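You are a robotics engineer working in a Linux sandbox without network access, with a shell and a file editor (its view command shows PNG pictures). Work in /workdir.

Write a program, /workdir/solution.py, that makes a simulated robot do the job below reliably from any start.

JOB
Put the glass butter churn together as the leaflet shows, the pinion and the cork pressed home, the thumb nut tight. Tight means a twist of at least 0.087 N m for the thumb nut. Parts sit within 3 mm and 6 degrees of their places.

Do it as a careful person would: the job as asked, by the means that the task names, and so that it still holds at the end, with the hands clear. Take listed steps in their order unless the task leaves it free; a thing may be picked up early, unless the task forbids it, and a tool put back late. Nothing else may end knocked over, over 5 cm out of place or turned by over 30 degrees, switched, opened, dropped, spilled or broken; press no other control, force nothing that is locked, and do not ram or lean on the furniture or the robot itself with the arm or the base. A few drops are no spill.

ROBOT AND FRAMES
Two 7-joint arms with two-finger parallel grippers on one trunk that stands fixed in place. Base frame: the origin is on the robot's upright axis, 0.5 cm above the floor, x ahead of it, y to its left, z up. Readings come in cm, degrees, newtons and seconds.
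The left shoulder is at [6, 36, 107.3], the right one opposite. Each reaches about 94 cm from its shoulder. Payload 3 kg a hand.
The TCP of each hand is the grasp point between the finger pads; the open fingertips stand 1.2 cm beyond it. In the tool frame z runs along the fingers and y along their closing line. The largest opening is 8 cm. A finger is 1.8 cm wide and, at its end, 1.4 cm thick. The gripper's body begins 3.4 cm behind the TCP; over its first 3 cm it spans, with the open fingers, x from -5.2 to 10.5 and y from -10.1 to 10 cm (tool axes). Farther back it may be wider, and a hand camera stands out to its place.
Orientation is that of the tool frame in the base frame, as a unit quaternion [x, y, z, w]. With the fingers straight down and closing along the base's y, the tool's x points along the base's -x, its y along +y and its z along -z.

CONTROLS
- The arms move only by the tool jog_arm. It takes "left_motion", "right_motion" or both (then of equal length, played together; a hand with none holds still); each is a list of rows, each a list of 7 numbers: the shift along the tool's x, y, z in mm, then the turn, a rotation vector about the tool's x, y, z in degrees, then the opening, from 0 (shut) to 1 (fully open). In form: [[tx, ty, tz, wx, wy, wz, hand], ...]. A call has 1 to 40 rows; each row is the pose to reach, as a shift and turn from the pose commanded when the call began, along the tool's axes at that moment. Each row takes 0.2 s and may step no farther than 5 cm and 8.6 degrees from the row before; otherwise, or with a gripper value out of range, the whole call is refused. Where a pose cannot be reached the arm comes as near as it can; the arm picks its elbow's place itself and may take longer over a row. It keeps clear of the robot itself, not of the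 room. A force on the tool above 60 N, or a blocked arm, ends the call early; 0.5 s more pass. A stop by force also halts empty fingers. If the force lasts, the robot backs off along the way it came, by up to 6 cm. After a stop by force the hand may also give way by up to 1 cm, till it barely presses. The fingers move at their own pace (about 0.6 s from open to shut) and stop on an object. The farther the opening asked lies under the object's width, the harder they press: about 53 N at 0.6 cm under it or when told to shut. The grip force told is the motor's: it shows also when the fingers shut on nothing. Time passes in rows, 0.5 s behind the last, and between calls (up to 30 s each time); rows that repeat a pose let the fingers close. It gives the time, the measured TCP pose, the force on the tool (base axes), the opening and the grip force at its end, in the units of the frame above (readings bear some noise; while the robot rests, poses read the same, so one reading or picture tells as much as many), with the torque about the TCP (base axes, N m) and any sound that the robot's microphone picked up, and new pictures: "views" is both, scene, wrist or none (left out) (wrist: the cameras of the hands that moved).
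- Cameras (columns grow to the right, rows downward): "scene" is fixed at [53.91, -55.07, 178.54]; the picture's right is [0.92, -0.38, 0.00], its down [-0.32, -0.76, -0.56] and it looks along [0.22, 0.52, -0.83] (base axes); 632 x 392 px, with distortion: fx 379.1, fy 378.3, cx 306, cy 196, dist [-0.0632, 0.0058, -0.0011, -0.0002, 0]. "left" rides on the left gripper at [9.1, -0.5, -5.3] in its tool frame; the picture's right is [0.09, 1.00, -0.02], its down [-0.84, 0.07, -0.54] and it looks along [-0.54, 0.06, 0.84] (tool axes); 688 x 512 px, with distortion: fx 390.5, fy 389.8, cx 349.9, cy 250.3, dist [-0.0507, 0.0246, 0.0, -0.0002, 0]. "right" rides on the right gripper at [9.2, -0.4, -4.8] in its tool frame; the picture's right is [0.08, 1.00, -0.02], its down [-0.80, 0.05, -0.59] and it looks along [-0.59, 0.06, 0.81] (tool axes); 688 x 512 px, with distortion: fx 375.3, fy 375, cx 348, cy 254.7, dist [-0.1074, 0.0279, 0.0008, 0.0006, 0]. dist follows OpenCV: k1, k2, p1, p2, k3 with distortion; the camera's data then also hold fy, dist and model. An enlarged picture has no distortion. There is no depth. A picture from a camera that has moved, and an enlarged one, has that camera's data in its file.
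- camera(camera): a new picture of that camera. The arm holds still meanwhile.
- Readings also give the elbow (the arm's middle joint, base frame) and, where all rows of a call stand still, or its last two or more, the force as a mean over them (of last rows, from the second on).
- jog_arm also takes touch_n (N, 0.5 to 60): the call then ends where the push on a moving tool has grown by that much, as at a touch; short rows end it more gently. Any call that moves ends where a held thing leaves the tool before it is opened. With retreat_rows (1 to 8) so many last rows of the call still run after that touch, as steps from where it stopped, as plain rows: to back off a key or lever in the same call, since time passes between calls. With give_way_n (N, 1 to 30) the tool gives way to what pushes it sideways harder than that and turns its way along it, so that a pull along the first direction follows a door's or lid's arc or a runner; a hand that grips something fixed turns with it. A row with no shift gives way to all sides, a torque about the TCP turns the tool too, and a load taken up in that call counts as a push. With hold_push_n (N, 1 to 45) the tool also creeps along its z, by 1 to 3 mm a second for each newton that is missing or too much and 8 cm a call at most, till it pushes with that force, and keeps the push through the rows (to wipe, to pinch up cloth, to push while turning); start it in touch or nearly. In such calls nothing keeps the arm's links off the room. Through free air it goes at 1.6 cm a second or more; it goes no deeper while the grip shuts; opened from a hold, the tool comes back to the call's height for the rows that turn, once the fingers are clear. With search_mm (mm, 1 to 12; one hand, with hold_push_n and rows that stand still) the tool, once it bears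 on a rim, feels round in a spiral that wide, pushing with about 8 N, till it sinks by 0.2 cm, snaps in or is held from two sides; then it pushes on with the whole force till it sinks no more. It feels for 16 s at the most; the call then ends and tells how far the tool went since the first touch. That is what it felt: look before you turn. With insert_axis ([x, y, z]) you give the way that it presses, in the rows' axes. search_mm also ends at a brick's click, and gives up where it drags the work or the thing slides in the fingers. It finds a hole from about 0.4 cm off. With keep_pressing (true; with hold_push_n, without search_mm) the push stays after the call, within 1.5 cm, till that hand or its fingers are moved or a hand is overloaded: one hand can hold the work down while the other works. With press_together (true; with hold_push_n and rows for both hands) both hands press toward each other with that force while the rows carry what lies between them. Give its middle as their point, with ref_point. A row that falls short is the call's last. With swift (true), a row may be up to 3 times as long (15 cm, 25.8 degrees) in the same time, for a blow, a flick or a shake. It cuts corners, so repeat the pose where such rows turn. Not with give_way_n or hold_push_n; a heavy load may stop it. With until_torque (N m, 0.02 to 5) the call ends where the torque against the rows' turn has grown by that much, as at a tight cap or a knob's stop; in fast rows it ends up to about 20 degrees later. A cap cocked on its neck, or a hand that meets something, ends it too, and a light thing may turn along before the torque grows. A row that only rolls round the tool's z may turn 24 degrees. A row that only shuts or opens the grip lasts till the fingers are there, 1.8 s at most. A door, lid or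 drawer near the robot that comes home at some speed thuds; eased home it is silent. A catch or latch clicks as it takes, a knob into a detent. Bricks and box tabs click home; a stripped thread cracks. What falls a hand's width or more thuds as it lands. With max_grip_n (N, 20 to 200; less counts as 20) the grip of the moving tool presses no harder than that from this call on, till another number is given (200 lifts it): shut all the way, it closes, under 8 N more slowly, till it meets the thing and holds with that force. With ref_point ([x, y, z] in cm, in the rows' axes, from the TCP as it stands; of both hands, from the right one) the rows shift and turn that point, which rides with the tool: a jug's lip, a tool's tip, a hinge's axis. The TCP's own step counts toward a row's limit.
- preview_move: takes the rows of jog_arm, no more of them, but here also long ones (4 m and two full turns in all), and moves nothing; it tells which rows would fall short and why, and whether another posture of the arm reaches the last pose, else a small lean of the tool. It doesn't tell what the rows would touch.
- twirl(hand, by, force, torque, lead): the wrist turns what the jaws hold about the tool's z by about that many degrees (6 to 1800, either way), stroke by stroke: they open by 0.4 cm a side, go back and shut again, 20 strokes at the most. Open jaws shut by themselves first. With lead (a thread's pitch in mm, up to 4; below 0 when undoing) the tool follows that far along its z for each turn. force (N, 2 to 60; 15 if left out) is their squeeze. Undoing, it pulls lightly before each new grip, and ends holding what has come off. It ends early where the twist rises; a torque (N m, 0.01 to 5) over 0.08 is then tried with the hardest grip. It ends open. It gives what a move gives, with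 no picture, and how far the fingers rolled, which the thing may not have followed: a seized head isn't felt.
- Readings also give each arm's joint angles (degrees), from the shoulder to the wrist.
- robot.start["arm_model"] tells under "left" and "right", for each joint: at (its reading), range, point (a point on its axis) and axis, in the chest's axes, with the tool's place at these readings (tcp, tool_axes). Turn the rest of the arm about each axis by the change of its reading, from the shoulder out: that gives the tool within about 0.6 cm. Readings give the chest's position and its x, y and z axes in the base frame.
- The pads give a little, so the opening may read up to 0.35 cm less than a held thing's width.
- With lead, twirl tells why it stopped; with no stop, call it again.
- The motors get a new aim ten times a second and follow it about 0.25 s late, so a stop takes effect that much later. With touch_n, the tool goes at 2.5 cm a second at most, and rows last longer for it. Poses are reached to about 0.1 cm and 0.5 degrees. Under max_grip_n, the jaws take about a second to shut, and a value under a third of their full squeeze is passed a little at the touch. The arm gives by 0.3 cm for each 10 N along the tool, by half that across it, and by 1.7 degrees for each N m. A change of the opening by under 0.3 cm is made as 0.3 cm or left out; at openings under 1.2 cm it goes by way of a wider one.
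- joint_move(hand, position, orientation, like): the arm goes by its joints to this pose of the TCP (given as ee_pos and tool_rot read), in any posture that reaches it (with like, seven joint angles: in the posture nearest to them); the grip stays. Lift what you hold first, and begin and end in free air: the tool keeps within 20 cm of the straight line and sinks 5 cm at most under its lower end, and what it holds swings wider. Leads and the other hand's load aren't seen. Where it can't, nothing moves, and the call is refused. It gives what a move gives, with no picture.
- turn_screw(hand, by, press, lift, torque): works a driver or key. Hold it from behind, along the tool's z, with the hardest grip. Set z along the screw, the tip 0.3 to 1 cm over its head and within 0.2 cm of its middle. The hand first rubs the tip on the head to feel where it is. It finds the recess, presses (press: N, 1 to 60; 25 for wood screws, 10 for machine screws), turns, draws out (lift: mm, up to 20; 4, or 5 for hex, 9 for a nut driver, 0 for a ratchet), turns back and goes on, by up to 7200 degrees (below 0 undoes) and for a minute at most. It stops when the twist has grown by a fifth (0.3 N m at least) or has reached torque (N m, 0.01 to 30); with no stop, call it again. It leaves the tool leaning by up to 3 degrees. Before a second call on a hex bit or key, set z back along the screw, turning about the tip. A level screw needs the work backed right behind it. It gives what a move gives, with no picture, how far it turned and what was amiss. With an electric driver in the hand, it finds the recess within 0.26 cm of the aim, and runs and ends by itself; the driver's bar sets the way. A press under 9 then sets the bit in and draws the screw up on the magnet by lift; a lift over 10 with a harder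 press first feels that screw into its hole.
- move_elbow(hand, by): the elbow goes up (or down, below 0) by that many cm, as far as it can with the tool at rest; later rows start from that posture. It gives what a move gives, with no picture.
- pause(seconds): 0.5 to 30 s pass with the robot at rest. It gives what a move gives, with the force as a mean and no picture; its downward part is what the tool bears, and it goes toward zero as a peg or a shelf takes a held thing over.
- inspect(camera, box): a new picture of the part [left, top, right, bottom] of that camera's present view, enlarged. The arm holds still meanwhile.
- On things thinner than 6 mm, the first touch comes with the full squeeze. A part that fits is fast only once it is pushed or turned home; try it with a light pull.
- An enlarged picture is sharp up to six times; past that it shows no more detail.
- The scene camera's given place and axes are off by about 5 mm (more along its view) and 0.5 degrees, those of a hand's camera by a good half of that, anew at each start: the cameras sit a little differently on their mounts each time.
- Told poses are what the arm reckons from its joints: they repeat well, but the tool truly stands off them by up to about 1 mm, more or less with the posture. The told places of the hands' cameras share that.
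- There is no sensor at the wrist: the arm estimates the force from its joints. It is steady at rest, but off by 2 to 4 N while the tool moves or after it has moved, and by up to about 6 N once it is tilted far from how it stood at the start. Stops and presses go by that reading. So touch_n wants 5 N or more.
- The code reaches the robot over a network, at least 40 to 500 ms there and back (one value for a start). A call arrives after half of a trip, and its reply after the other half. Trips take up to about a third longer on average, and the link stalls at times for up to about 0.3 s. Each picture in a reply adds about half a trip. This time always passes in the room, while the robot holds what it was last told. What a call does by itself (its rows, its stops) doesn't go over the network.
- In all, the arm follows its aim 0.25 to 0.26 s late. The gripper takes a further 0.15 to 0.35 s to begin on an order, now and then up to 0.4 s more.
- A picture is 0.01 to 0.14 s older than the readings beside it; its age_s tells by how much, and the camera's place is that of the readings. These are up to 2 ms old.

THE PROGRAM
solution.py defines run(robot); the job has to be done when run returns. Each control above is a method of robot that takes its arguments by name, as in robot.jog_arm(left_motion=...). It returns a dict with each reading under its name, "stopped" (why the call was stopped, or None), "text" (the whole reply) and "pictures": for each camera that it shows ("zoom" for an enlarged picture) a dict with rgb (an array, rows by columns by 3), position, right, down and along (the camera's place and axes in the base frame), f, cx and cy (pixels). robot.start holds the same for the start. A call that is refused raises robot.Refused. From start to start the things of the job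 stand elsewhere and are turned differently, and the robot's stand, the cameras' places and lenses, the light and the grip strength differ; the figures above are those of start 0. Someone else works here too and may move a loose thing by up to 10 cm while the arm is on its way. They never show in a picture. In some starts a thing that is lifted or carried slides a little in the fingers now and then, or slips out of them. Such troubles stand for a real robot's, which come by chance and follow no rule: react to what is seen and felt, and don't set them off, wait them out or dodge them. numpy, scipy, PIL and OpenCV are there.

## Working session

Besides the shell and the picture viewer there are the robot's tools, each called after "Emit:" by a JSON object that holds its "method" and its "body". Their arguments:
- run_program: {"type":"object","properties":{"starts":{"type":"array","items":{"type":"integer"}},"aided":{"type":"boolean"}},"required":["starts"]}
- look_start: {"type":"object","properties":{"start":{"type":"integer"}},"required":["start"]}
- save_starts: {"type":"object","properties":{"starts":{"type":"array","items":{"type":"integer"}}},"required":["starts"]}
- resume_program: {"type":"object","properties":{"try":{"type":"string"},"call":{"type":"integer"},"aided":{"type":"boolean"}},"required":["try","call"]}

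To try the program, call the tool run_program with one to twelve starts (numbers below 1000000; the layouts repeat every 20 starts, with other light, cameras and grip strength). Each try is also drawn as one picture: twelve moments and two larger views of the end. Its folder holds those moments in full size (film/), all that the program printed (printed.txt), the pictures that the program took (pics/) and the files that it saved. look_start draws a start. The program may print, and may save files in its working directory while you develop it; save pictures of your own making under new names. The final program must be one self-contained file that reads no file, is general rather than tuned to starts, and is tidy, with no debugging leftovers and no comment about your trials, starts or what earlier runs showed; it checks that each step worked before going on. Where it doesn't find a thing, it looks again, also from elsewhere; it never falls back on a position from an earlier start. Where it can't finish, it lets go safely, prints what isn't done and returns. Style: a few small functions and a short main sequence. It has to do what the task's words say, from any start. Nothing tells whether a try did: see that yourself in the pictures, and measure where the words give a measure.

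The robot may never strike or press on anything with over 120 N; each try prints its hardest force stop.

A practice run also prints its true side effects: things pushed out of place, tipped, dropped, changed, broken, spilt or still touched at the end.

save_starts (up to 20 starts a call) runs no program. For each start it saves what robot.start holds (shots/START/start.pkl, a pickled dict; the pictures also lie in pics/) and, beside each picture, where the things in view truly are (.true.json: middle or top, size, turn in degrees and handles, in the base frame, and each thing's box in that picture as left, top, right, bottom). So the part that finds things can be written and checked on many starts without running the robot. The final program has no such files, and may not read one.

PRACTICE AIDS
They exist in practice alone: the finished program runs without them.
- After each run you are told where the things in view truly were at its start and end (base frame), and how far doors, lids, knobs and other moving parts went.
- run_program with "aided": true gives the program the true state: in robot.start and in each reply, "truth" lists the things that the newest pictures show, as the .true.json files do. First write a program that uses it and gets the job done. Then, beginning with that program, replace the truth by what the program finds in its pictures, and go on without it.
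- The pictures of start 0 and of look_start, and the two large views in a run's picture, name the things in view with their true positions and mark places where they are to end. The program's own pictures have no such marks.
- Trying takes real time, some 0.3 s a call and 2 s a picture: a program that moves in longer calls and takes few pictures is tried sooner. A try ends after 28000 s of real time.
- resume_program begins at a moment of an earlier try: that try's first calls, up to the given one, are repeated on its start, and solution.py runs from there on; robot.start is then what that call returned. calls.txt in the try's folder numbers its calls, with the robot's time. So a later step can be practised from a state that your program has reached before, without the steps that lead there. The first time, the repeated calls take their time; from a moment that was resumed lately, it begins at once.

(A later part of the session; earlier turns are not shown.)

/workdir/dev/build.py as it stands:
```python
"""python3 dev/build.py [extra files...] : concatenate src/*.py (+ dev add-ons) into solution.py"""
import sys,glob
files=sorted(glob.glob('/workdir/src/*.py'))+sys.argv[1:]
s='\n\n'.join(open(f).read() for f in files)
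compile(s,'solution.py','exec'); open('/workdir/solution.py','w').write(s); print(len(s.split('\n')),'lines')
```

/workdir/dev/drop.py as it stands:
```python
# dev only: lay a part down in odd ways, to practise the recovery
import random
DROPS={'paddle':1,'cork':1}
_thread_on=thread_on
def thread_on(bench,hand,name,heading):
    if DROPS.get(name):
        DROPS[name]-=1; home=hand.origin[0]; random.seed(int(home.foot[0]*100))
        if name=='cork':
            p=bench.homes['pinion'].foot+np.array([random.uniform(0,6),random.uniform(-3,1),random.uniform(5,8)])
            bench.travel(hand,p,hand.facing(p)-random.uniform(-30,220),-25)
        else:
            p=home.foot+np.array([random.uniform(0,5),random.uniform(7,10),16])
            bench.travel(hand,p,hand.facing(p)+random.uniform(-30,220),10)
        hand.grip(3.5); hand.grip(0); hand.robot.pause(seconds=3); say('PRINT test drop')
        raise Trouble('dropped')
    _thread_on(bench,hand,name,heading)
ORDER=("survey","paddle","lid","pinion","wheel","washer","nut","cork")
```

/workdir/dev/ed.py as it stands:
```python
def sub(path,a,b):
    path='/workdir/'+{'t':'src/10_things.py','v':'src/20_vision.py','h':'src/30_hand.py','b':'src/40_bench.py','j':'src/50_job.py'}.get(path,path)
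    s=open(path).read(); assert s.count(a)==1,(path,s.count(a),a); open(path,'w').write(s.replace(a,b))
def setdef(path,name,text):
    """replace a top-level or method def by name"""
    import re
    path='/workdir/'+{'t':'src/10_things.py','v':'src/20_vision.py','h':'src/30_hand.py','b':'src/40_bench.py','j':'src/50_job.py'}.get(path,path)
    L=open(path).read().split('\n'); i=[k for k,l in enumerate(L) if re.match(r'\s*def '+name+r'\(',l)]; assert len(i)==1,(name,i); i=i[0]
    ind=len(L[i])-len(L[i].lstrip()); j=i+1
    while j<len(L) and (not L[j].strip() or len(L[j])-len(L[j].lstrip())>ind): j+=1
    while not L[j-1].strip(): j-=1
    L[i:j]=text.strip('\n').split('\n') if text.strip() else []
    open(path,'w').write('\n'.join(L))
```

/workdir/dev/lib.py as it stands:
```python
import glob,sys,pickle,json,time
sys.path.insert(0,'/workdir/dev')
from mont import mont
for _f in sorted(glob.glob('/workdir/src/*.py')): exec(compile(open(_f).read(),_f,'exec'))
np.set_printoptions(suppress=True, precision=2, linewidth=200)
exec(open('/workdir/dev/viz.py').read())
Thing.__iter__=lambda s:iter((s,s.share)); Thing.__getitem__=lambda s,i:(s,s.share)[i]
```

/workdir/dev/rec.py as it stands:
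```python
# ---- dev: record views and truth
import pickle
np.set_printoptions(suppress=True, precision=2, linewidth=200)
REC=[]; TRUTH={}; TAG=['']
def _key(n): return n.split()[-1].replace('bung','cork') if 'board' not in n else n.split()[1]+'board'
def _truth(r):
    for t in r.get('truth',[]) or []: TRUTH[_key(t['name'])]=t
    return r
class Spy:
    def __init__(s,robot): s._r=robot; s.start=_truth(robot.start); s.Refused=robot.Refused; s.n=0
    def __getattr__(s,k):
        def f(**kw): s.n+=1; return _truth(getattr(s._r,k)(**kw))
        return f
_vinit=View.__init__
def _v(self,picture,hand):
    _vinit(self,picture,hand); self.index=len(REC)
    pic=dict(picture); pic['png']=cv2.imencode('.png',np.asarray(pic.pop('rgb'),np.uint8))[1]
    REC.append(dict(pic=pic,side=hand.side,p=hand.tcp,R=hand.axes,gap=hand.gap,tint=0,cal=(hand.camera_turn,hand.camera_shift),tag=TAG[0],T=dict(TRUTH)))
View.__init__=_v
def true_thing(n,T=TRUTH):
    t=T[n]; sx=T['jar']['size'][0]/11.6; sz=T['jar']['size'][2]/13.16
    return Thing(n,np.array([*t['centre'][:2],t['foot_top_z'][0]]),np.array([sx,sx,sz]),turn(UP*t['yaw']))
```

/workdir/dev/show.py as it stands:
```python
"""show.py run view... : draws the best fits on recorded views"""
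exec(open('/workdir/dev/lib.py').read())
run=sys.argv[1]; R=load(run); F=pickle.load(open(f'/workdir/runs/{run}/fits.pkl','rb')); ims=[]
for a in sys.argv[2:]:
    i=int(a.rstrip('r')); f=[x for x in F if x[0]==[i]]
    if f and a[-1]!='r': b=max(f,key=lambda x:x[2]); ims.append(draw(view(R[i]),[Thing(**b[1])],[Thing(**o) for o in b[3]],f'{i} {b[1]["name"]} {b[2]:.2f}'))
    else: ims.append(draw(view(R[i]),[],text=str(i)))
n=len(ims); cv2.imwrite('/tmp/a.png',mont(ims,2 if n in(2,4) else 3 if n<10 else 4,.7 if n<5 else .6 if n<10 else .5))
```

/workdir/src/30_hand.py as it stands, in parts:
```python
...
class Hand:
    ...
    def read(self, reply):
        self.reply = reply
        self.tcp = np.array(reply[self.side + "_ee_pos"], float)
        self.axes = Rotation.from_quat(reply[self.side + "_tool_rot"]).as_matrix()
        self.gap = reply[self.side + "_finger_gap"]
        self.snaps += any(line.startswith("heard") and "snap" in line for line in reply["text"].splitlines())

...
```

```bash
cd /workdir && grep -v "rest_at\|settle\| plan " runs/041_start92/log.txt | tr -s ' ' | cut -c1-130 | sed 's/true \[.*//' | grep -v "glance paddle.*q0.[0-6]" | head -50
```

```text
 0 #36 > scan paddle
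 60 #42 glance paddle[64.14 29.34 98.7 ] y4 t88.8 ERR[ 0.15 -0.49 -0.43] t90 v4 (paddle q0.82)
 60 #45 glance paddle[64.11 29.69 99.81] y6 t91.4 ERR[ 0.11 -0.14 0.31] t90 v7 (paddle q0.80)
 60 #47 > install paddle
 60 #47 is_seated False 
 98 #49 glance paddle[64.32 29.7 98.64] y5 t88.6 ERR[ 0.21 -0.13 -0.46] t90 v10 (paddle q0.77)
 101 #51 glance paddle[64.09 29.72 99.32] y6 t88.6 ERR[ 0.05 -0.11 0.22] t90 v11 (paddle q0.80)
 101 #51 examine_fallen paddle[64.07 29.68 98.97] y6 t88.4 ERR[ 0.04 -0.14 -0.1 ] t90 q0.78 v[10, 11]
 101 #51 fallen_grip 99 0 0 
 101 #51 > lay_ready paddle
 101 #51 fallen_grip 6.38 94.72 0 
 101 #51 > pick paddle 94.72 0
 114 #60 check_hold paddle[ 63.89 29.81 101.81] y5 t90.1 ERR[-0.06 -0.01 -0.01] t90 q0.90 v[12] gap 0.7 in hand [14.99 -0.16 0.02]
 114 #60 > put_down paddle[71.87 20.75 99.23] y6 t88.4 ERR[ 7.83 -9.07 -2.35] t90 -13.08 0
 128 #67 lower -0.61 
 135 #72 > scan paddle
 139 #75 glance paddle[69.04 22.65 98.38] y-59 t90.3 ERR[-0.17 -0.59 -0.96] t99 v14 (paddle q0.78)
 139 #79 glance paddle[69.08 22.63 98.55] y-62 t90.5 ERR[-0.32 -0.28 -0.82] t99 v18 (paddle q0.75)
 139 #81 glance paddle[ 69.34 22.79 100.31] y-59 t93.2 ERR[-0.05 -0.1 0.56] t99 v20 (paddle q0.77)
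 173 #85 glance paddle[ 69.27 22.9 100.61] y-54 t97.8 ERR[-0.02 -0.06 0.22] t99 v23 (paddle q0.81)
 177 #87 glance paddle[ 69.14 22.64 100.85] y-53 t99.7 ERR[-0.12 -0.28 0.19] t99 v24 (paddle q0.84)
 177 #87 examine_fallen paddle[ 69.21 22.81 100.44] y-53 t98.5 ERR[-0.04 -0.17 -0.05] t99 q0.80 v[23, 24]
 177 #87 fallen_grip -0.53 209.17 -25 
 177 #87 > pick paddle 209.17 -25
 194 #97 check_hold paddle[ 69.5 23.03 100.1 ] y-62 t88.4 ERR[ 0.08 0.08 -0.48] t92 q0.71 v[26] gap 0.7 in hand [-13.45 0.01 6.88]
 194 #97 > thread_on paddle -29.91
 196 #98 jog set() row 4 (left hand): the held thing left the tool [ 56.35 15.56 110.36] f [0.4, 0.0, 1.2] gap 0.0
 196 #98 PRINT trouble: the left hand did not arrive: stopped in row 4 (left hand): the held thing left the tool; 
 196 #98 > recover 
 206 #103 > scan paddle
 209 #106 glance paddle[69.41 21.83 99.65] y-75 t96.7 ERR[ 0.06 -0.29 -0.59] t97 v28 (paddle q0.88)
 209 #106 > install paddle
 209 #106 is_seated False 
 216 #108 glance paddle[ 69.35 22.13 100.43] y-75 t96.4 ERR[0. 0. 0.24] t97 v29 (paddle q0.84)
 220 #110 glance paddle[ 69.37 21.95 100.43] y-75 t95.9 ERR[ 0.02 -0.19 0.29] t97 v30 (paddle q0.81)
 220 #110 examine_fallen paddle[ 69.38 22.05 100.08] y-75 t96.5 ERR[ 0.04 -0.09 -0.14] t97 q0.77 v[29, 30]
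 220 #110 fallen_grip -0.52 201.55 -25 
 220 #110 > pick paddle 201.55 -25
 237 #121 check_hold paddle[ 69.32 22.05 102.49] y-74 t95.7 ERR[-0.13 -0.09 0.18] t94 q0.62 v[32] gap 0.7 in hand [-14.01 -0. 4.78
 237 #121 > thread_on paddle -29.91
 248 #125 glance jar[65.92 1.11 94.03] y45 t0.0 ERR[-0.18 -0.19 0.03] y114 t0 v33 (jar q0.65)
 248 #125 find_entry [65.92 1.11 97.22] ('q0.65 v[33]', array([66.1 , 1.3 , 97.19]))
 250 #128 check_hold paddle[ 66.01 1.07 107.6 ] y98 t0.5 ERR[-0.29 0.07 0.3 ] y-103 t1 q0.66 v[35] gap 0.7 in hand [-13.96 0.12 4.
 259 #131 jog {'touch_n'} row 13 (left hand): touch [ 66.16 1.18 110.04] f [1.2, 2.5, -0.6] gap 0.7
 260 #132 jog {'touch_n'} row 3 (left hand): touch [ 66.14 1.18 110.04] f [1.0, 2.8, -0.6] gap 0.7
 260 #132 lower 0.24 
 264 #137 glance paddle[65.95 1.03 95.25] y111 t0.8 ERR[-0.05 -0.27 0.25] y-90 t0 v36 (paddle q0.93)
 264 #137 is_seated True SEAT paddle [ 0.03 -0.08 0.24] 0.8
 264 #137 > install lid
 264 #137 is_seated False 
```

```bash
cd /workdir && python3 - <<'E'
exec(open('dev/ed.py').read())
sub('dev/drop.py','np.array([random.uniform(0,5),random.uniform(7,10),16])','np.array([random.uniform(-2,2),random.uniform(-9,-4),23])')
E
python3 dev/build.py dev/rec.py dev/log.py dev/drop.py
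```

```text
1538 lines
```

Emit:
{"method": "run_program", "body": {"starts": [90,91,93,94,107,108,109,110], "aided": true}}

```text
start 90: the program ran to its end; ended at 549 s after 374 calls; force stops 0; side effects: none; picture: runs/042_start90/film.png
truly, at the start (base frame, cm): butter churn jar middle [73.8, -3.5, 91.8], turned -166.0 degrees; churn paddle middle [79.6, 23.2, 94.5], turned 20.0 degrees; churn lid middle [73.5, 14.3, 89.1], turned -83.0 degrees; crank wheel middle [73.5, -27.8, 90.4], turned 107.0 degrees; steel washer middle [78.0, -36.3, 87.3], turned -166.0 degrees; cork bung middle [77.3, -18.4, 87.5], turned 57.0 degrees; brass pinion middle [68.5, -17.9, 87.0], turned -131.0 degrees; thumb nut middle [67.6, -34.5, 87.0], turned 120.0 degrees; churn lid board middle [74.6, 18.1, 86.8], turned -100.0 degrees; churn gear board middle [72.8, -28.1, 86.1], turned -88.0 degrees
truly, at the end (base frame, cm): butter churn jar middle [73.8, -3.5, 91.8], turned -166.0 degrees; churn paddle middle [73.8, -3.5, 94.5], turned 113.0 degrees; churn lid middle [73.7, -3.5, 100.5], turned 21.0 degrees; crank wheel middle [77.6, -2.0, 104.0], turned 21.0 degrees; steel washer middle [77.5, -2.0, 102.2], turned -129.0 degrees; cork bung middle [71.1, -4.5, 99.6], turned 33.0 degrees; brass pinion middle [73.8, -3.5, 101.7], turned -131.0 degrees; thumb nut middle [77.5, -2.0, 104.0], turned 139.0 degrees; churn gear board middle [72.8, -28.1, 86.1], turned -88.0 degrees; churn lid board middle [74.6, 18.1, 86.8], turned -100.0 degrees; lettuce heart middle [94.0, 50.0, 87.8], turned -1.0 degrees; lettuce heart middle [94.0, 42.6, 87.6], turned 1.0 degrees; apple ring middle [92.8, -32.2, 85.4], turned 0.0 degrees; apple ring middle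 [92.4, -25.1, 85.4], turned 0.0 degrees; salad tray middle [94.1, 47.1, 85.8], turned -90.0 degrees
truly, parts that move: linen unit top drawer slides from 0 (shut) to 574 (open) mm: 0 at the start, 0 to 0 on the way, 0 at the end; kitchen scale tare button slides from 0 (shut) to 2 (open) mm: -0 at the start, -0 to -0 on the way, -0 at the end; salad spinner crank turns from 0 (shut) to 360 (open) degrees: -0 at the start, -0 to -0 on the way, -0 at the end; linen unit second drawer slides from 0 (shut) to 574 (open) mm: 0 at the start, 0 to 0 on the way, 0 at the end; larder cupboard drawer slides from 0 (shut) to 574 (open) mm: 0 at the start, 0 to 0 on the way, 0 at the end; fruit dryer heat dial turns from 0 (shut) to 210 (open) degrees: 0 at the start, 0 to 0 on the way, 0 at the end; fruit dryer top tray slides from 0 (shut) to 174 (open) mm: 0 at the start, 0 to 0 on the way, 0 at the end; fruit dryer middle tray slides from 0 (shut) to 174 (open) mm: 0 at the start, 0 to 0 on the way, 0 at the end

start 91: the program ran to its end; ended at 477 s after 353 calls; force stops 0; side effects: none; picture: runs/042_start91/film.png
truly, at the start (base frame, cm): butter churn jar middle [68.3, 12.2, 103.6], turned -138.0 degrees; churn paddle middle [70.9, 49.5, 106.4], turned -65.0 degrees; churn lid middle [65.2, 40.3, 100.7], turned 7.0 degrees; crank wheel middle [74.1, -16.8, 102.2], turned 158.0 degrees; steel washer middle [78.4, -25.4, 98.9], turned 8.0 degrees; cork bung middle [75.8, -6.5, 99.0], turned -40.0 degrees; brass pinion middle [67.5, -8.7, 98.6], turned 50.0 degrees; thumb nut middle [70.3, -25.9, 98.5], turned -20.0 degrees; churn gear board middle [72.2, -17.1, 97.6], turned -82.0 degrees; churn lid board middle [68.7, 43.4, 98.4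], turned -105.0 degrees
truly, at the end (base frame, cm): butter churn jar middle [68.0, 12.2, 103.6], turned -138.0 degrees; churn paddle middle [68.0, 12.2, 106.4], turned -100.0 degrees; churn lid middle [68.0, 12.1, 112.8], turned 7.0 degrees; crank wheel middle [72.4, 12.7, 116.5], turned 7.0 degrees; steel washer middle [72.3, 12.6, 114.6], turned -9.0 degrees; cork bung middle [65.0, 11.8, 111.9], turned -56.0 degrees; brass pinion middle [68.0, 12.2, 114.1], turned 62.0 degrees; thumb nut middle [72.3, 12.7, 116.5], turned -1.0 degrees; churn lid board middle [68.7, 43.4, 98.4], turned -105.0 degrees; churn gear board middle [72.2, -17.1, 97.6], turned -82.0 degrees; lettuce heart middle [84.8, 67.4, 99.4], turned 8.0 degrees; breakfast bowl middle [89.6, 35.3, 100.1], turned 6.0 degrees; salad tray middle [84.3, 72.5, 97.4], turned -84.0 degrees; lettuce heart middle [83.8, 75.9, 99.7], turned 6.0 degrees
truly, parts that move: kitchen scale tare button slides from 0 (shut) to 2 (open) mm: -0 at the start, -0 to -0 on the way, -0 at the end; salad spinner crank turns from 0 (shut) to 360 (open) degrees: -0 at the start, -0 to -0 on the way, -0 at the end; larder cupboard drawer slides from 0 (shut) to 645 (open) mm: 0 at the start, 0 to 0 on the way, 0 at the end; fruit dryer heat dial turns from 0 (shut) to 210 (open) degrees: 0 at the start, 0 to 0 on the way, 0 at the end; linen unit second drawer slides from 0 (shut) to 645 (open) mm: 0 at the start, 0 to 0 on the way, 0 at the end; fruit dryer bottom tray slides from 0 (shut) to 196 (open) mm: 0 at the start, 0 to 0 on the way, 0 at the end; fruit dryer middle tray slides from 0 (shut) to 196 (open) mm: 0 at the start, 0 to 0 on the way, 0 at the end; fruit dryer top tray slides from 0 (shut) to 196 (open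) mm: 0 at the start, 0 to 0 on the way, 0 at the end

start 93: the program ran to its end; ended at 840 s after 295 calls; force stops 0; side effects: none; picture: runs/042_start93/film.png
truly, at the start (base frame, cm): butter churn jar middle [80.8, -9.3, 91.0], turned -133.0 degrees; churn paddle middle [79.2, 23.3, 93.4], turned 158.0 degrees; churn lid middle [75.7, 11.6, 88.6], turned -33.0 degrees; crank wheel middle [77.5, -35.2, 89.9], turned 143.0 degrees; steel washer middle [79.3, -44.0, 87.1], turned -7.0 degrees; cork bung middle [81.5, -26.3, 87.2], turned -7.0 degrees; brass pinion middle [73.1, -28.4, 86.8], turned -28.0 degrees; thumb nut middle [71.8, -42.7, 86.8], turned 178.0 degrees; churn lid board middle [77.7, 18.6, 86.7], turned -90.0 degrees; churn gear board middle [75.7, -35.0, 86.0], turned -97.0 degrees
truly, at the end (base frame, cm): butter churn jar middle [80.8, -9.3, 91.0], turned -133.0 degrees; churn paddle middle [79.7, 24.8, 93.3], turned 162.0 degrees; churn lid middle [75.7, 11.6, 88.6], turned -33.0 degrees; crank wheel middle [77.5, -35.2, 89.9], turned 143.0 degrees; steel washer middle [79.3, -44.0, 87.1], turned -7.0 degrees; cork bung middle [81.5, -26.3, 87.2], turned -7.0 degrees; brass pinion middle [73.1, -28.4, 86.8], turned -28.0 degrees; thumb nut middle [71.8, -42.7, 86.8], turned 178.0 degrees; churn gear board middle [75.7, -35.0, 86.0], turned -97.0 degrees; churn lid board middle [77.7, 18.6, 86.7], turned -90.0 degrees
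truly, parts that move: linen unit top drawer slides from 0 (shut) to 565 (open) mm: 0 at the start, 0 to 0 on the way, 0 at the end; salad spinner crank turns from 0 (shut) to 360 (open) degrees: -0 at the start, -0 to -0 on the way, -0 at the end

start 94: the program ran to its end; ended at 481 s after 358 calls; force stops 0; side effects: none; picture: runs/042_start94/film.png
truly, at the start (base frame, cm): butter churn jar middle [62.2, 7.8, 90.8], turned -133.0 degrees; churn paddle middle [68.1, 40.0, 93.2], turned -91.0 degrees; churn lid middle [66.2, 23.5, 88.4], turned -167.0 degrees; crank wheel middle [63.2, -19.4, 89.6], turned 144.0 degrees; steel washer middle [65.3, -28.0, 86.8], turned -6.0 degrees; cork bung middle [67.0, -10.4, 86.9], turned -130.0 degrees; brass pinion middle [56.5, -9.7, 86.6], turned -172.0 degrees; thumb nut middle [56.2, -29.3, 86.5], turned -111.0 degrees; churn gear board middle [61.5, -19.2, 85.7], turned -96.0 degrees; churn lid board middle [67.6, 31.2, 86.4], turned -89.0 degrees; apple ring middle [80.5, -24.2, 85.1], turned 174.0 degrees; apple ring middle [80.8, -17.0, 85.2], turned -6.0 degrees; apple ring middle [81.0, -9.9, 85.1], turned -6.0 degrees; fruit dryer top tray middle [99.6, -19.4, 102.1], slid to 0.0 (shut 0.0, open 15.6); fruit dryer heat dial middle [91.6, -18.6, 88.0], turned to 0.0 degrees (shut 0.0, open 210.0); apple ring middle [97.7, -25.9, 96.9], turned -6.0 degrees
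truly, at the end (base frame, cm): butter churn jar middle [62.0, 7.9, 90.8], turned -133.0 degrees; churn paddle middle [62.0, 7.9, 93.2], turned -132.0 degrees; churn lid middle [62.0, 7.9, 98.6], turned 2.0 degrees; crank wheel middle [66.1, 8.1, 101.8], turned 3.0 degrees; cork bung middle [59.2, 7.7, 97.9], turned -150.0 degrees; brass pinion middle [62.0, 7.9, 99.7], turned -155.0 degrees; thumb nut middle [66.0, 8.0, 101.8], turned -106.0 degrees; churn gear board middle [61.3, -18.5, 85.7], turned -96.0 degrees; churn lid board middle [67.6, 31.2, 86.4], turned -89.0 degrees; apple ring middle [80.5, -24.2, 85.1], turned 174.0 degrees; lettuce heart middle [88.7, 49.5, 87.4], turned -4.0 degrees; apple ring middle [80.8, -17.0, 85.2], turned -6.0 degrees; lettuce heart middle [89.3, 57.2, 87.6], turned -6.0 degrees; salad tray middle [89.3, 54.1, 85.5], turned -96.0 degrees; apple ring middle [81.0, -9.9, 85.1], turned -6.0 degrees; fruit dryer heat dial middle [91.6, -18.6, 88.0], turned to 0.0 degrees (shut 0.0, open 210.0)
truly, parts that move: fruit dryer top tray slides from 0 (shut) to 156 (open) mm: 0 at the start, 0 to 0 on the way, 0 at the end; fruit dryer heat dial turns from 0 (shut) to 210 (open) degrees: 0 at the start, 0 to 0 on the way, 0 at the end; linen unit top drawer slides from 0 (shut) to 570 (open) mm: 0 at the start, 0 to 0 on the way, 0 at the end; kitchen scale tare button slides from 0 (shut) to 2 (open) mm: -0 at the start, -0 to -0 on the way, -0 at the end; salad spinner crank turns from 0 (shut) to 360 (open) degrees: -0 at the start, -0 to -0 on the way, -0 at the end; larder cupboard drawer slides from 0 (shut) to 570 (open) mm: 0 at the start, 0 to 0 on the way, 0 at the end; fruit dryer middle tray slides from 0 (shut) to 156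 (open) mm: 0 at the start, 0 to 0 on the way, 0 at the end; fruit dryer bottom tray slides from 0 (shut) to 156 (open) mm: 0 at the start, 0 to 0 on the way, 0 at the end

start 107: the program ran to its end; ended at 481 s after 214 calls; force stops 0; side effects: red bowl tipped; red bowl was pushed out of place; picture: runs/042_start107/film.png
truly, at the start (base frame, cm): butter churn jar middle [72.3, 1.1, 93.3], turned 23.0 degrees; churn paddle middle [71.8, 36.4, 96.0], turned -74.0 degrees; churn lid middle [66.6, 23.2, 90.7], turned 20.0 degrees; crank wheel middle [69.5, -22.4, 92.0], turned 150.0 degrees; steel washer middle [72.5, -30.9, 88.9], turned 0.0 degrees; cork bung middle [72.4, -13.0, 89.1], turned 36.0 degrees; brass pinion middle [61.8, -13.0, 88.7], turned 116.0 degrees; thumb nut middle [62.5, -32.5, 88.6], turned -176.0 degrees; churn gear board middle [67.7, -22.4, 87.8], turned -90.0 degrees; churn lid board middle [69.4, 29.5, 88.5], turned -94.0 degrees; apple ring middle [85.2, -26.3, 87.1], turned -3.0 degrees; apple ring middle [85.1, -19.2, 87.1], turned -3.0 degrees
truly, at the end (base frame, cm): butter churn jar middle [72.3, 1.1, 93.3], turned 23.0 degrees; churn paddle middle [79.7, 26.1, 89.4], turned 75.0 degrees; churn lid middle [66.4, 22.2, 90.7], turned 9.0 degrees; crank wheel middle [69.5, -22.4, 92.0], turned 150.0 degrees; steel washer middle [72.5, -30.9, 88.9], turned 0.0 degrees; cork bung middle [72.4, -13.0, 89.1], turned 36.0 degrees; brass pinion middle [61.8, -13.0, 88.7], turned 116.0 degrees; thumb nut middle [62.5, -32.5, 88.6], turned -176.0 degrees; churn gear board middle [67.7, -22.4, 87.8], turned -90.0 degrees; churn lid board middle [69.4, 29.4, 88.5], turned -94.0 degrees; lettuce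 heart middle [90.0, 48.2, 89.2], turned -3.0 degrees; apple ring middle [85.2, -26.3, 87.1], turned -3.0 degrees; lettuce heart middle [90.3, 55.9, 89.4], turned -3.0 degrees; salad tray middle [90.3, 52.7, 87.5], turned -93.0 degrees; apple ring middle [85.1, -19.2, 87.1], turned -3.0 degrees
truly, parts that move: kitchen scale tare button slides from 0 (shut) to 2 (open) mm: -0 at the start, -0 to -0 on the way, -0 at the end; salad spinner crank turns from 0 (shut) to 360 (open) degrees: -0 at the start, -0 to -0 on the way, -0 at the end; linen unit top drawer slides from 0 (shut) to 573 (open) mm: 0 at the start, 0 to 0 on the way, 0 at the end

start 108: the program ran to its end; ended at 667 s after 485 calls; force stops 0; side effects: none; picture: runs/042_start108/film.png
truly, at the start (base frame, cm): butter churn jar middle [75.7, -1.8, 97.9], turned 17.0 degrees; churn paddle middle [69.6, 40.9, 100.4], turned -165.0 degrees; churn lid middle [65.0, 23.2, 95.3], turned -114.0 degrees; crank wheel middle [71.6, -24.2, 96.7], turned 146.0 degrees; steel washer middle [74.3, -34.3, 93.7], turned -4.0 degrees; cork bung middle [75.8, -13.6, 93.8], turned 146.0 degrees; brass pinion middle [65.1, -16.3, 93.4], turned 22.0 degrees; thumb nut middle [64.6, -30.4, 93.4], turned 25.0 degrees; churn lid board middle [68.6, 30.8, 93.3], turned -93.0 degrees; breakfast bowl middle [91.6, 20.7, 95.3], turned -3.0 degrees; churn gear board middle [69.6, -24.1, 92.6], turned -94.0 degrees
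truly, at the end (base frame, cm): butter churn jar middle [75.6, -1.6, 97.9], turned 17.0 degrees; churn paddle middle [75.7, -1.7, 100.4], turned -168.0 degrees; churn lid middle [75.6, -1.6, 106.1], turned 19.0 degrees; crank wheel middle [80.1, 0.0, 109.5], turned 18.0 degrees; cork bung middle [65.2, -18.4, 93.8], turned 122.0 degrees; brass pinion middle [75.7, -1.7, 107.3], turned 30.0 degrees; thumb nut middle [80.0, -0.1, 109.7], turned 47.0 degrees; churn gear board middle [69.6, -24.1, 92.6], turned -94.0 degrees; churn lid board middle [68.6, 30.8, 93.3], turned -93.0 degrees; apple ring middle [87.1, -28.4, 91.9], turned 177.0 degrees; lettuce heart middle [92.0, 51.9, 94.4], turned -2.0 degrees; apple ring middle [87.0, -20.7, 92.0], turned -3.0 degrees; lettuce heart middle [92.2, 59.6, 94.6], turned -3.0 degrees; salad tray middle [92.3, 56.5, 92.5], turned -93.0 degrees
truly, parts that move: linen unit top drawer slides from 0 (shut) to 615 (open) mm: 0 at the start, 0 to 0 on the way, 0 at the end; salad spinner crank turns from 0 (shut) to 360 (open) degrees: -0 at the start, -0 to -0 on the way, -0 at the end; linen unit second drawer slides from 0 (shut) to 615 (open) mm: 0 at the start, 0 to 0 on the way, 0 at the end; fruit dryer heat dial turns from 0 (shut) to 210 (open) degrees: 0 at the start, 0 to 0 on the way, 0 at the end; fruit dryer top tray slides from 0 (shut) to 171 (open) mm: 0 at the start, 0 to 0 on the way, 0 at the end; fruit dryer middle tray slides from 0 (shut) to 171 (open) mm: 0 at the start, 0 to 0 on the way, 0 at the end; larder cupboard drawer slides from 0 (shut) to 615 (open) mm: 0 at the start, 0 to 0 on the way, 0 at the end; kitchen scale tare button slides from 0 (shut) to 2 (open) mm: -0 at the start, -0 to -0 on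 the way, -0 at the end

start 109: the program ran to its end; ended at 395 s after 165 calls; force stops 0; side effects: none; picture: runs/042_start109/film.png
truly, at the start (base frame, cm): butter churn jar middle [68.0, 8.9, 90.4], turned 125.0 degrees; churn paddle middle [69.1, 41.1, 93.0], turned -65.0 degrees; churn lid middle [68.0, 27.9, 87.7], turned -139.0 degrees; crank wheel middle [74.0, -14.1, 89.1], turned 153.0 degrees; steel washer middle [77.2, -21.8, 86.0], turned 3.0 degrees; cork bung middle [76.2, -5.3, 86.2], turned 3.0 degrees; brass pinion middle [68.5, -5.7, 85.8], turned -40.0 degrees; thumb nut middle [67.8, -24.5, 85.7], turned 16.0 degrees; churn lid board middle [68.0, 34.5, 85.6], turned -85.0 degrees; churn gear board middle [72.4, -14.3, 84.9], turned -87.0 degrees; breakfast bowl middle [88.7, 25.8, 87.2], turned 3.0 degrees
truly, at the end (base frame, cm): butter churn jar middle [68.0, 8.9, 90.4], turned 125.0 degrees; churn paddle middle [86.3, 36.5, 86.3], turned 165.0 degrees; churn lid middle [68.0, 27.9, 87.7], turned -139.0 degrees; crank wheel middle [74.0, -14.1, 89.1], turned 153.0 degrees; steel washer middle [77.2, -21.8, 86.0], turned 3.0 degrees; cork bung middle [76.2, -5.3, 86.2], turned 3.0 degrees; brass pinion middle [68.5, -5.7, 85.8], turned -40.0 degrees; thumb nut middle [67.8, -24.5, 85.7], turned 16.0 degrees; churn lid board middle [67.9, 34.5, 85.6], turned -85.0 degrees; churn gear board middle [72.4, -14.3, 84.9], turned -87.0 degrees; lettuce heart middle [86.3, 54.0, 86.4], turned 3.0 degrees; lettuce heart middle [85.9, 61.8, 86.6], turned 2.0 degrees; salad tray middle [86.3, 58.6, 84.7], turned -87.0 degrees; apple ring middle [88.8, -19.4, 84.2], turned -177.0 degrees; breakfast bowl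 middle [88.7, 25.8, 87.2], turned 3.0 degrees
truly, parts that move: linen unit top drawer slides from 0 (shut) to 565 (open) mm: 0 at the start, 0 to 0 on the way, 0 at the end; kitchen scale tare button slides from 0 (shut) to 2 (open) mm: -0 at the start, -0 to -0 on the way, -0 at the end; salad spinner crank turns from 0 (shut) to 360 (open) degrees: -0 at the start, -0 to -0 on the way, -0 at the end; salad spinner lid turns from 0 (shut) to 96 (open) degrees: -0 at the start, -0 to -0 on the way, -0 at the end; salad spinner basket turns from 0 (shut) to 360 (open) degrees: -0 at the start, -0 to -0 on the way, -0 at the end

start 110: the program ran to its end; ended at 426 s after 213 calls; force stops 0; side effects: none; picture: runs/042_start110/film.png
truly, at the start (base frame, cm): butter churn jar middle [73.8, -3.5, 91.8], turned -166.0 degrees; churn paddle middle [79.6, 23.2, 94.5], turned 20.0 degrees; churn lid middle [73.5, 14.4, 89.1], turned -83.0 degrees; crank wheel middle [73.5, -27.7, 90.4], turned 107.0 degrees; steel washer middle [78.0, -36.3, 87.3], turned -166.0 degrees; cork bung middle [77.3, -18.4, 87.5], turned 57.0 degrees; brass pinion middle [68.5, -17.9, 87.0], turned -131.0 degrees; thumb nut middle [67.6, -34.4, 87.0], turned 120.0 degrees; churn lid board middle [74.6, 18.1, 86.8], turned -100.0 degrees; breakfast bowl middle [94.9, 13.7, 88.3], turned 0.0 degrees
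truly, at the end (base frame, cm): butter churn jar middle [73.8, -3.5, 91.8], turned -166.0 degrees; churn paddle middle [84.0, 22.3, 88.2], turned -174.0 degrees; churn lid middle [73.2, 14.4, 89.1], turned -82.0 degrees; crank wheel middle [73.5, -27.7, 90.4], turned 107.0 degrees; steel washer middle [78.0, -36.3, 87.3], turned -166.0 degrees; cork bung middle [77.3, -18.4, 87.5], turned 57.0 degrees; brass pinion middle [68.5, -17.9, 87.0], turned -131.0 degrees; thumb nut middle [67.6, -34.4, 87.0], turned 120.0 degrees; churn gear board middle [72.8, -28.1, 86.1], turned -88.0 degrees; churn lid board middle [74.2, 18.2, 86.8], turned -98.0 degrees; lettuce heart middle [94.0, 50.1, 87.8], turned -1.0 degrees; lettuce heart middle [94.0, 42.7, 87.6], turned 1.0 degrees; salad tray middle [94.1, 47.1, 85.8], turned -90.0 degrees
truly, parts that move: linen unit top drawer slides from 0 (shut) to 574 (open) mm: 0 at the start, 0 to 0 on the way, 0 at the end; kitchen scale tare button slides from 0 (shut) to 2 (open) mm: -0 at the start, -0 to -0 on the way, -0 at the end; salad spinner crank turns from 0 (shut) to 360 (open) degrees: -0 at the start, -0 to -0 on the way, -0 at the end; linen unit second drawer slides from 0 (shut) to 574 (open) mm: 0 at the start, 0 to 0 on the way, 0 at the end; salad spinner lid turns from 0 (shut) to 96 (open) degrees: -0 at the start, -0 to -0 on the way, -0 at the end
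```

```bash
cd /workdir; for s in 93 107 108 109 110; do echo "== $s"; grep -E "PRINT|CRASH|examine_fallen|fallen_grip|> pick|check_hold|jog set" runs/042_start$s/log.txt | awk '/test drop/{c++} c>=('$s'==108?2:1)' | tr -s ' ' | sed 's/PRINT trouble: //; s/ in hand.*//' | cut -c1-125 | sed -n '3,19p'; done
```

```text
== 93
== 107
 133 #74 examine_fallen paddle[69.71 26.12 90.21] y91 t90.4 ERR[ 0.18 -0.02 -0.25] t90 q0.69 v[37, 38]
 133 #74 fallen_grip 12.31 1.13 -25 
 133 #74 fallen_grip 0.61 1.13 0 
 133 #74 > pick paddle 1.13 0
 147 #83 check_hold paddle[69.92 26.05 90.19] y82 t80.3 ERR[ 0.36 -0.06 -1.21] t90 q0.72 v[40] gap 0.64
 231 #109 examine_fallen paddle[86.48 20.69 90.07] y-130 t92.4 ERR[ 0.06 0.13 -0.08] t90 q0.76 v[51, 52]
 231 #109 fallen_grip 6.29 138.83 -25 
 231 #109 fallen_grip 6.63 -41.17 20 
 231 #109 > pick paddle -41.17 20
 245 #118 check_hold paddle[86.34 20.52 92.38] y-131 t90.5 ERR[-0.02 -0.06 0.1 ] t90 q0.84 v[53] gap 0.75
 315 #145 examine_fallen paddle[87.74 23.98 89.46] y-106 t90.4 ERR[0.07 0.08 0.01] t90 q0.81 v[64, 65]
 315 #145 fallen_grip 7.37 164.54 -25 
 315 #145 fallen_grip 7.45 164.54 0 
 315 #145 > pick paddle 164.54 0
 330 #150 the fingers met something on their way down
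 344 #157 examine_fallen paddle[87.74 23.98 89.45] y-106 t90.5 ERR[ 0.07 0.08 -0.01] t90 q0.81 v[66, 67]
 344 #157 fallen_grip 9.08 164.54 -25 
== 108
 561 #406 the cork is not where it was
 584 #423 the cork is not where it was
 607 #440 the cork is not where it was
 612 #445 > pick cork 16.43 35
 618 #448 the cork is not where it was
 641 #465 the cork is not where it was
 664 #482 the cork is not where it was
 664 #482 PRINT Stopped, because the cork is not where it was. Not done: cork.
== 109
 210 #94 examine_fallen paddle[84.28 28.65 86.44] y166 t89.9 ERR[ 0.02 -0.02 0.16] t90 q0.69 v[53, 54]
 210 #94 fallen_grip 11.39 75.38 -25 
 210 #94 fallen_grip 10.98 75.38 0 
 210 #94 > pick paddle 75.38 0
 217 #97 jog set() None : row 1 (row 1: the arm is stretched; short by 1.1 cm and 0.0 degrees) [86.28 43.05 91.62] f [-1.5, -
 217 #97 the left hand did not arrive: out of reach
 232 #104 the paddle does not lie still
 286 #121 the paddle does not lie still
 335 #138 examine_fallen paddle[84.41 28.64 86.07] y165 t88.4 ERR[ 0.08 -0.01 -0. ] t90 q0.67 v[79, 80]
 335 #138 fallen_grip 11.37 75.95 -25 
 335 #138 fallen_grip 10.94 75.95 0 
 335 #138 > pick paddle 75.95 0
 343 #141 jog set() None : row 1 (row 1: the arm is stretched; short by 1.2 cm and 0.0 degrees) [86.07 43.16 91.48] f [-0.9, 
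 343 #141 the left hand did not arrive: out of reach
 356 #148 examine_fallen paddle[84.37 28.63 85.98] y167 t88.8 ERR[ 0.11 -0.04 -0.16] t90 q0.66 v[81, 82]
 356 #148 fallen_grip 11.40 75.43 -25 
 356 #148 fallen_grip 10.96 75.43 0 
== 110
 78 #58 jog set() None : row 2 (row 2: the arm is stretched; short by 0.9 cm and 0.0 degrees) [ 79.49 18.58 109.91] f [-1.7, 
 143 #77 examine_fallen paddle[89.29 16.57 88.36] y-162 t90.5 ERR[-0.08 -0.08 0.1 ] t90 q0.79 v[36, 37]
 143 #77 fallen_grip -0.25 108.75 -25 
 143 #77 > pick paddle 108.75 -25
 158 #85 check_hold paddle[89.34 16.67 90.76] y-161 t90.0 ERR[0.02 0.1 0.07] t90 q0.88 v[38] gap 0.68
 163 #87 jog set() None : row 2 (row 2: the arm is stretched; short by 1.5 cm and 7.0 degrees) [ 83.17 29.7 115.45] f [-1.8, 
 163 #87 the left hand did not arrive: out of reach
 188 #99 examine_fallen paddle[89.22 16.46 88.07] y-160 t89.4 ERR[ 0.01 -0.07 -0.04] t90 q0.73 v[39, 40]
 188 #99 fallen_grip -0.25 108.36 -25 
 188 #99 > pick paddle 108.36 -25
 203 #107 check_hold paddle[89.16 16.49 90.66] y-161 t89.8 ERR[ 0.05 -0.04 0.09] t90 q0.92 v[41] gap 0.69
 208 #109 jog set() None : row 2 (row 2: the arm is stretched; short by 1.4 cm and 7.0 degrees) [ 83.05 29.58 115.58] f [-1.3
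 208 #109 the left hand did not arrive: out of reach
 233 #121 examine_fallen paddle[89.11 16.19 88.11] y16 t89.2 ERR[ 0.06 -0.06 0.03] t90 q0.71 v[42, 43]
 233 #121 fallen_grip -0.25 106.47 -25 
 233 #121 > pick paddle 106.47 -25
 251 #131 check_hold paddle[89.01 16.44 90.69] y16 t89.8 ERR[-0.04 0.1 0.12] t90 q0.91 v[44] gap 0.69
```

```bash
cd /workdir; grep -E "PRINT|CRASH" runs/042_start93/log.txt | cut -c1-120; grep "glance paddle" runs/042_start93/log.txt | sed -n '4,7p' | tr -s ' ' | cut -c1-150; echo; awk '/test drop/{c++} c>=2' runs/042_start108/log.txt | grep -v rest_at | tr -s ' ' | cut -c1-140 | sed -n '4,18p'; echo; grep -E "PRINT|lower|put_down" runs/042_start107/log.txt | tr -s ' ' | cut -c1-120
```

```text
  68 #64  PRINT trouble: the left hand did not arrive: stopped in row 1 (left hand): the held thing left the tool; 
 162 #95   PRINT trouble: the paddle is not where it was
 253 #124   PRINT trouble: the paddle is not where it was
 333 #152   PRINT trouble: the paddle is not where it was
 479 #195   PRINT trouble: the paddle is not where it was
 687 #250   PRINT trouble: the paddle is not where it was
 834 #291   PRINT trouble: the paddle is not where it was
 834 #291 PRINT Stopped, because the paddle is not where it was. Not done: paddle, lid, pinion, wheel, washer, nut, cork
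 58 #54 glance paddle[79.45 23.45 85.94] y67 t1.6 ERR[ 0.25 0.15 -0.06] y-91 t0 v32 (paddle q0.90)
 59 #56 glance paddle[79.3 23.3 86.04] y68 t0.1 ERR[0.1 0. 0.04] y-90 t0 v33 (paddle q0.95)
 79 #73 glance paddle[86.8 21.04 86.88] y-109 t93.0 ERR[ 0.16 -1.64 -6.81] t11 v36 (paddle q0.36) true [79.5, 24.8, 93.3] t11
 79 #74 glance paddle[82.92 25.2 86.03] y91 t5.5 ERR[3.42 0.4 0.73] y-70 t11 v37 (paddle q0.32) true [79.5, 24.8, 93.3] t11

 541 #391 > scan cork
 544 #394 glance cork[ 66.51 -18.07 93.43] y-97 t62.4 ERR[0.41 0.04 0.12] t44 v98 (cork q0.69)
 544 #395 glance cork[ 66.52 -18.06 93.44] y-96 t63.4 ERR[0.42 0.05 0.11] t44 v99 (cork q0.68)
 544 #396 glance cork[ 66.52 -18.07 93.41] y-97 t62.6 ERR[0.42 0.04 0.09] t44 v100 (cork q0.67)
 544 #397 glance cork[ 66.92 -17.99 92.03] y-99 t60.3 ERR[ 0.84 0.14 -1.25] t44 v101 (cork q0.57) true [65.2, -18.4, 93.8] t44
 544 #398 glance cork[ 66.93 -17.99 92.03] y-99 t60.9 ERR[ 0.85 0.14 -1.26] t44 v102 (cork q0.59) true [65.2, -18.4, 93.8] t44
 544 #399 glance cork[ 65.6 -18.43 92.11] y45 t5.6 ERR[ 0.4 -0.03 0.11] y-77 t44 v103 (cork q0.60)
 544 #400 glance cork[ 63.52 -18.09 105.23] y-86 t65.6 ERR[-2.54 -0.1 11.87] t44 v104 (cork q0.45) true [65.2, -18.4, 93.8] t44
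 544 #401 glance cork[ 63.5 -18.05 105.03] y-86 t64.1 ERR[-2.54 -0.09 11.69] t44 v105 (cork q0.49) true [65.2, -18.4, 93.8] t44
 544 #402 glance cork[ 66.37 -5.71 105.75] y42 t90.8 ERR[ 1.87 11.9 11.94] t44 v106 (cork q0.41) true [65.2, -18.4, 93.8] t44
 544 #402 > install cork
 544 #402 is_seated False 
 560 #404 glance cork[ 66.54 -18.22 93.55] y-108 t65.2 ERR[0.39 0.09 0.2 ] t44 v107 (cork q0.69)
 561 #406 glance cork[ 66.34 -17.79 93.61] y-76 t65.1 ERR[0.37 0.04 0.25] t44 v108 (cork q0.63)
 561 #406 PRINT trouble: the cork is not where it was

 69 #53 PRINT test drop
 69 #53 PRINT trouble: dropped
 147 #83 > put_down paddle[84.66 25.28 88.9 ] y91 t90.4 ERR[15.23 -0.86 -3.96] t90 172.23 0
 165 #89 lower 1.86 
 245 #118 > put_down paddle[87.86 24.62 87.27] y-130 t92.4 ERR[ 1.44 3.96 -5.28] t90 -7.86 0
 258 #125 lower 4.00 
 330 #150 PRINT trouble: the fingers met something on their way down
 359 #162 PRINT trouble: the fingers met something on their way down
 387 #174 PRINT trouble: the fingers met something on their way down
 415 #186 PRINT trouble: the fingers met something on their way down
 443 #198 PRINT trouble: the fingers met something on their way down
 472 #210 PRINT trouble: the fingers met something on their way down
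 472 #210 PRINT Stopped, because the fingers met something on their way down. Not done: paddle, lid, pinion, wheel, wash
```

```bash
cd /workdir && python3 dev/show.py 042_start93 35r 37 && cp /tmp/a.png /tmp/b.png && python3 dev/show.py 042_start108 107 108 && python3 -c "
import cv2,numpy as np
cv2.imwrite('/tmp/a.png',np.vstack([cv2.imread('/tmp/b.png'),cv2.imread('/tmp/a.png')]))"; sed -n '/> pick *paddle/,/> scan/p' runs/042_start93/log.txt | tr -s ' ' | cut -c1-150 | sed -n '4,9p'
```

```text
 59 #56 examine paddle[79.29 23.32 85.85] y68 t0.1 ERR[ 0.09 0.02 -0.15] y-90 t0 
 63 #59 settle 0.07 1
 66 #62 check_hold paddle[79.28 23.4 88.49] y67 t0.4 ERR[-0.02 0.1 -0.01] y-91 t0 q0.90 v[34] gap 0.69 in hand [-9.23 -0.16 10.61]
 68 #64 jog set() row 1 (left hand): the held thing left the tool [ 79.22 23.19 106.68] f [-1.3, 1.7, 1.4] gap 0.0
 68 #64 PRINT trouble: the left hand did not arrive: stopped in row 1 (left hand): the held thing left the tool; 
 68 #64 > recover 
```

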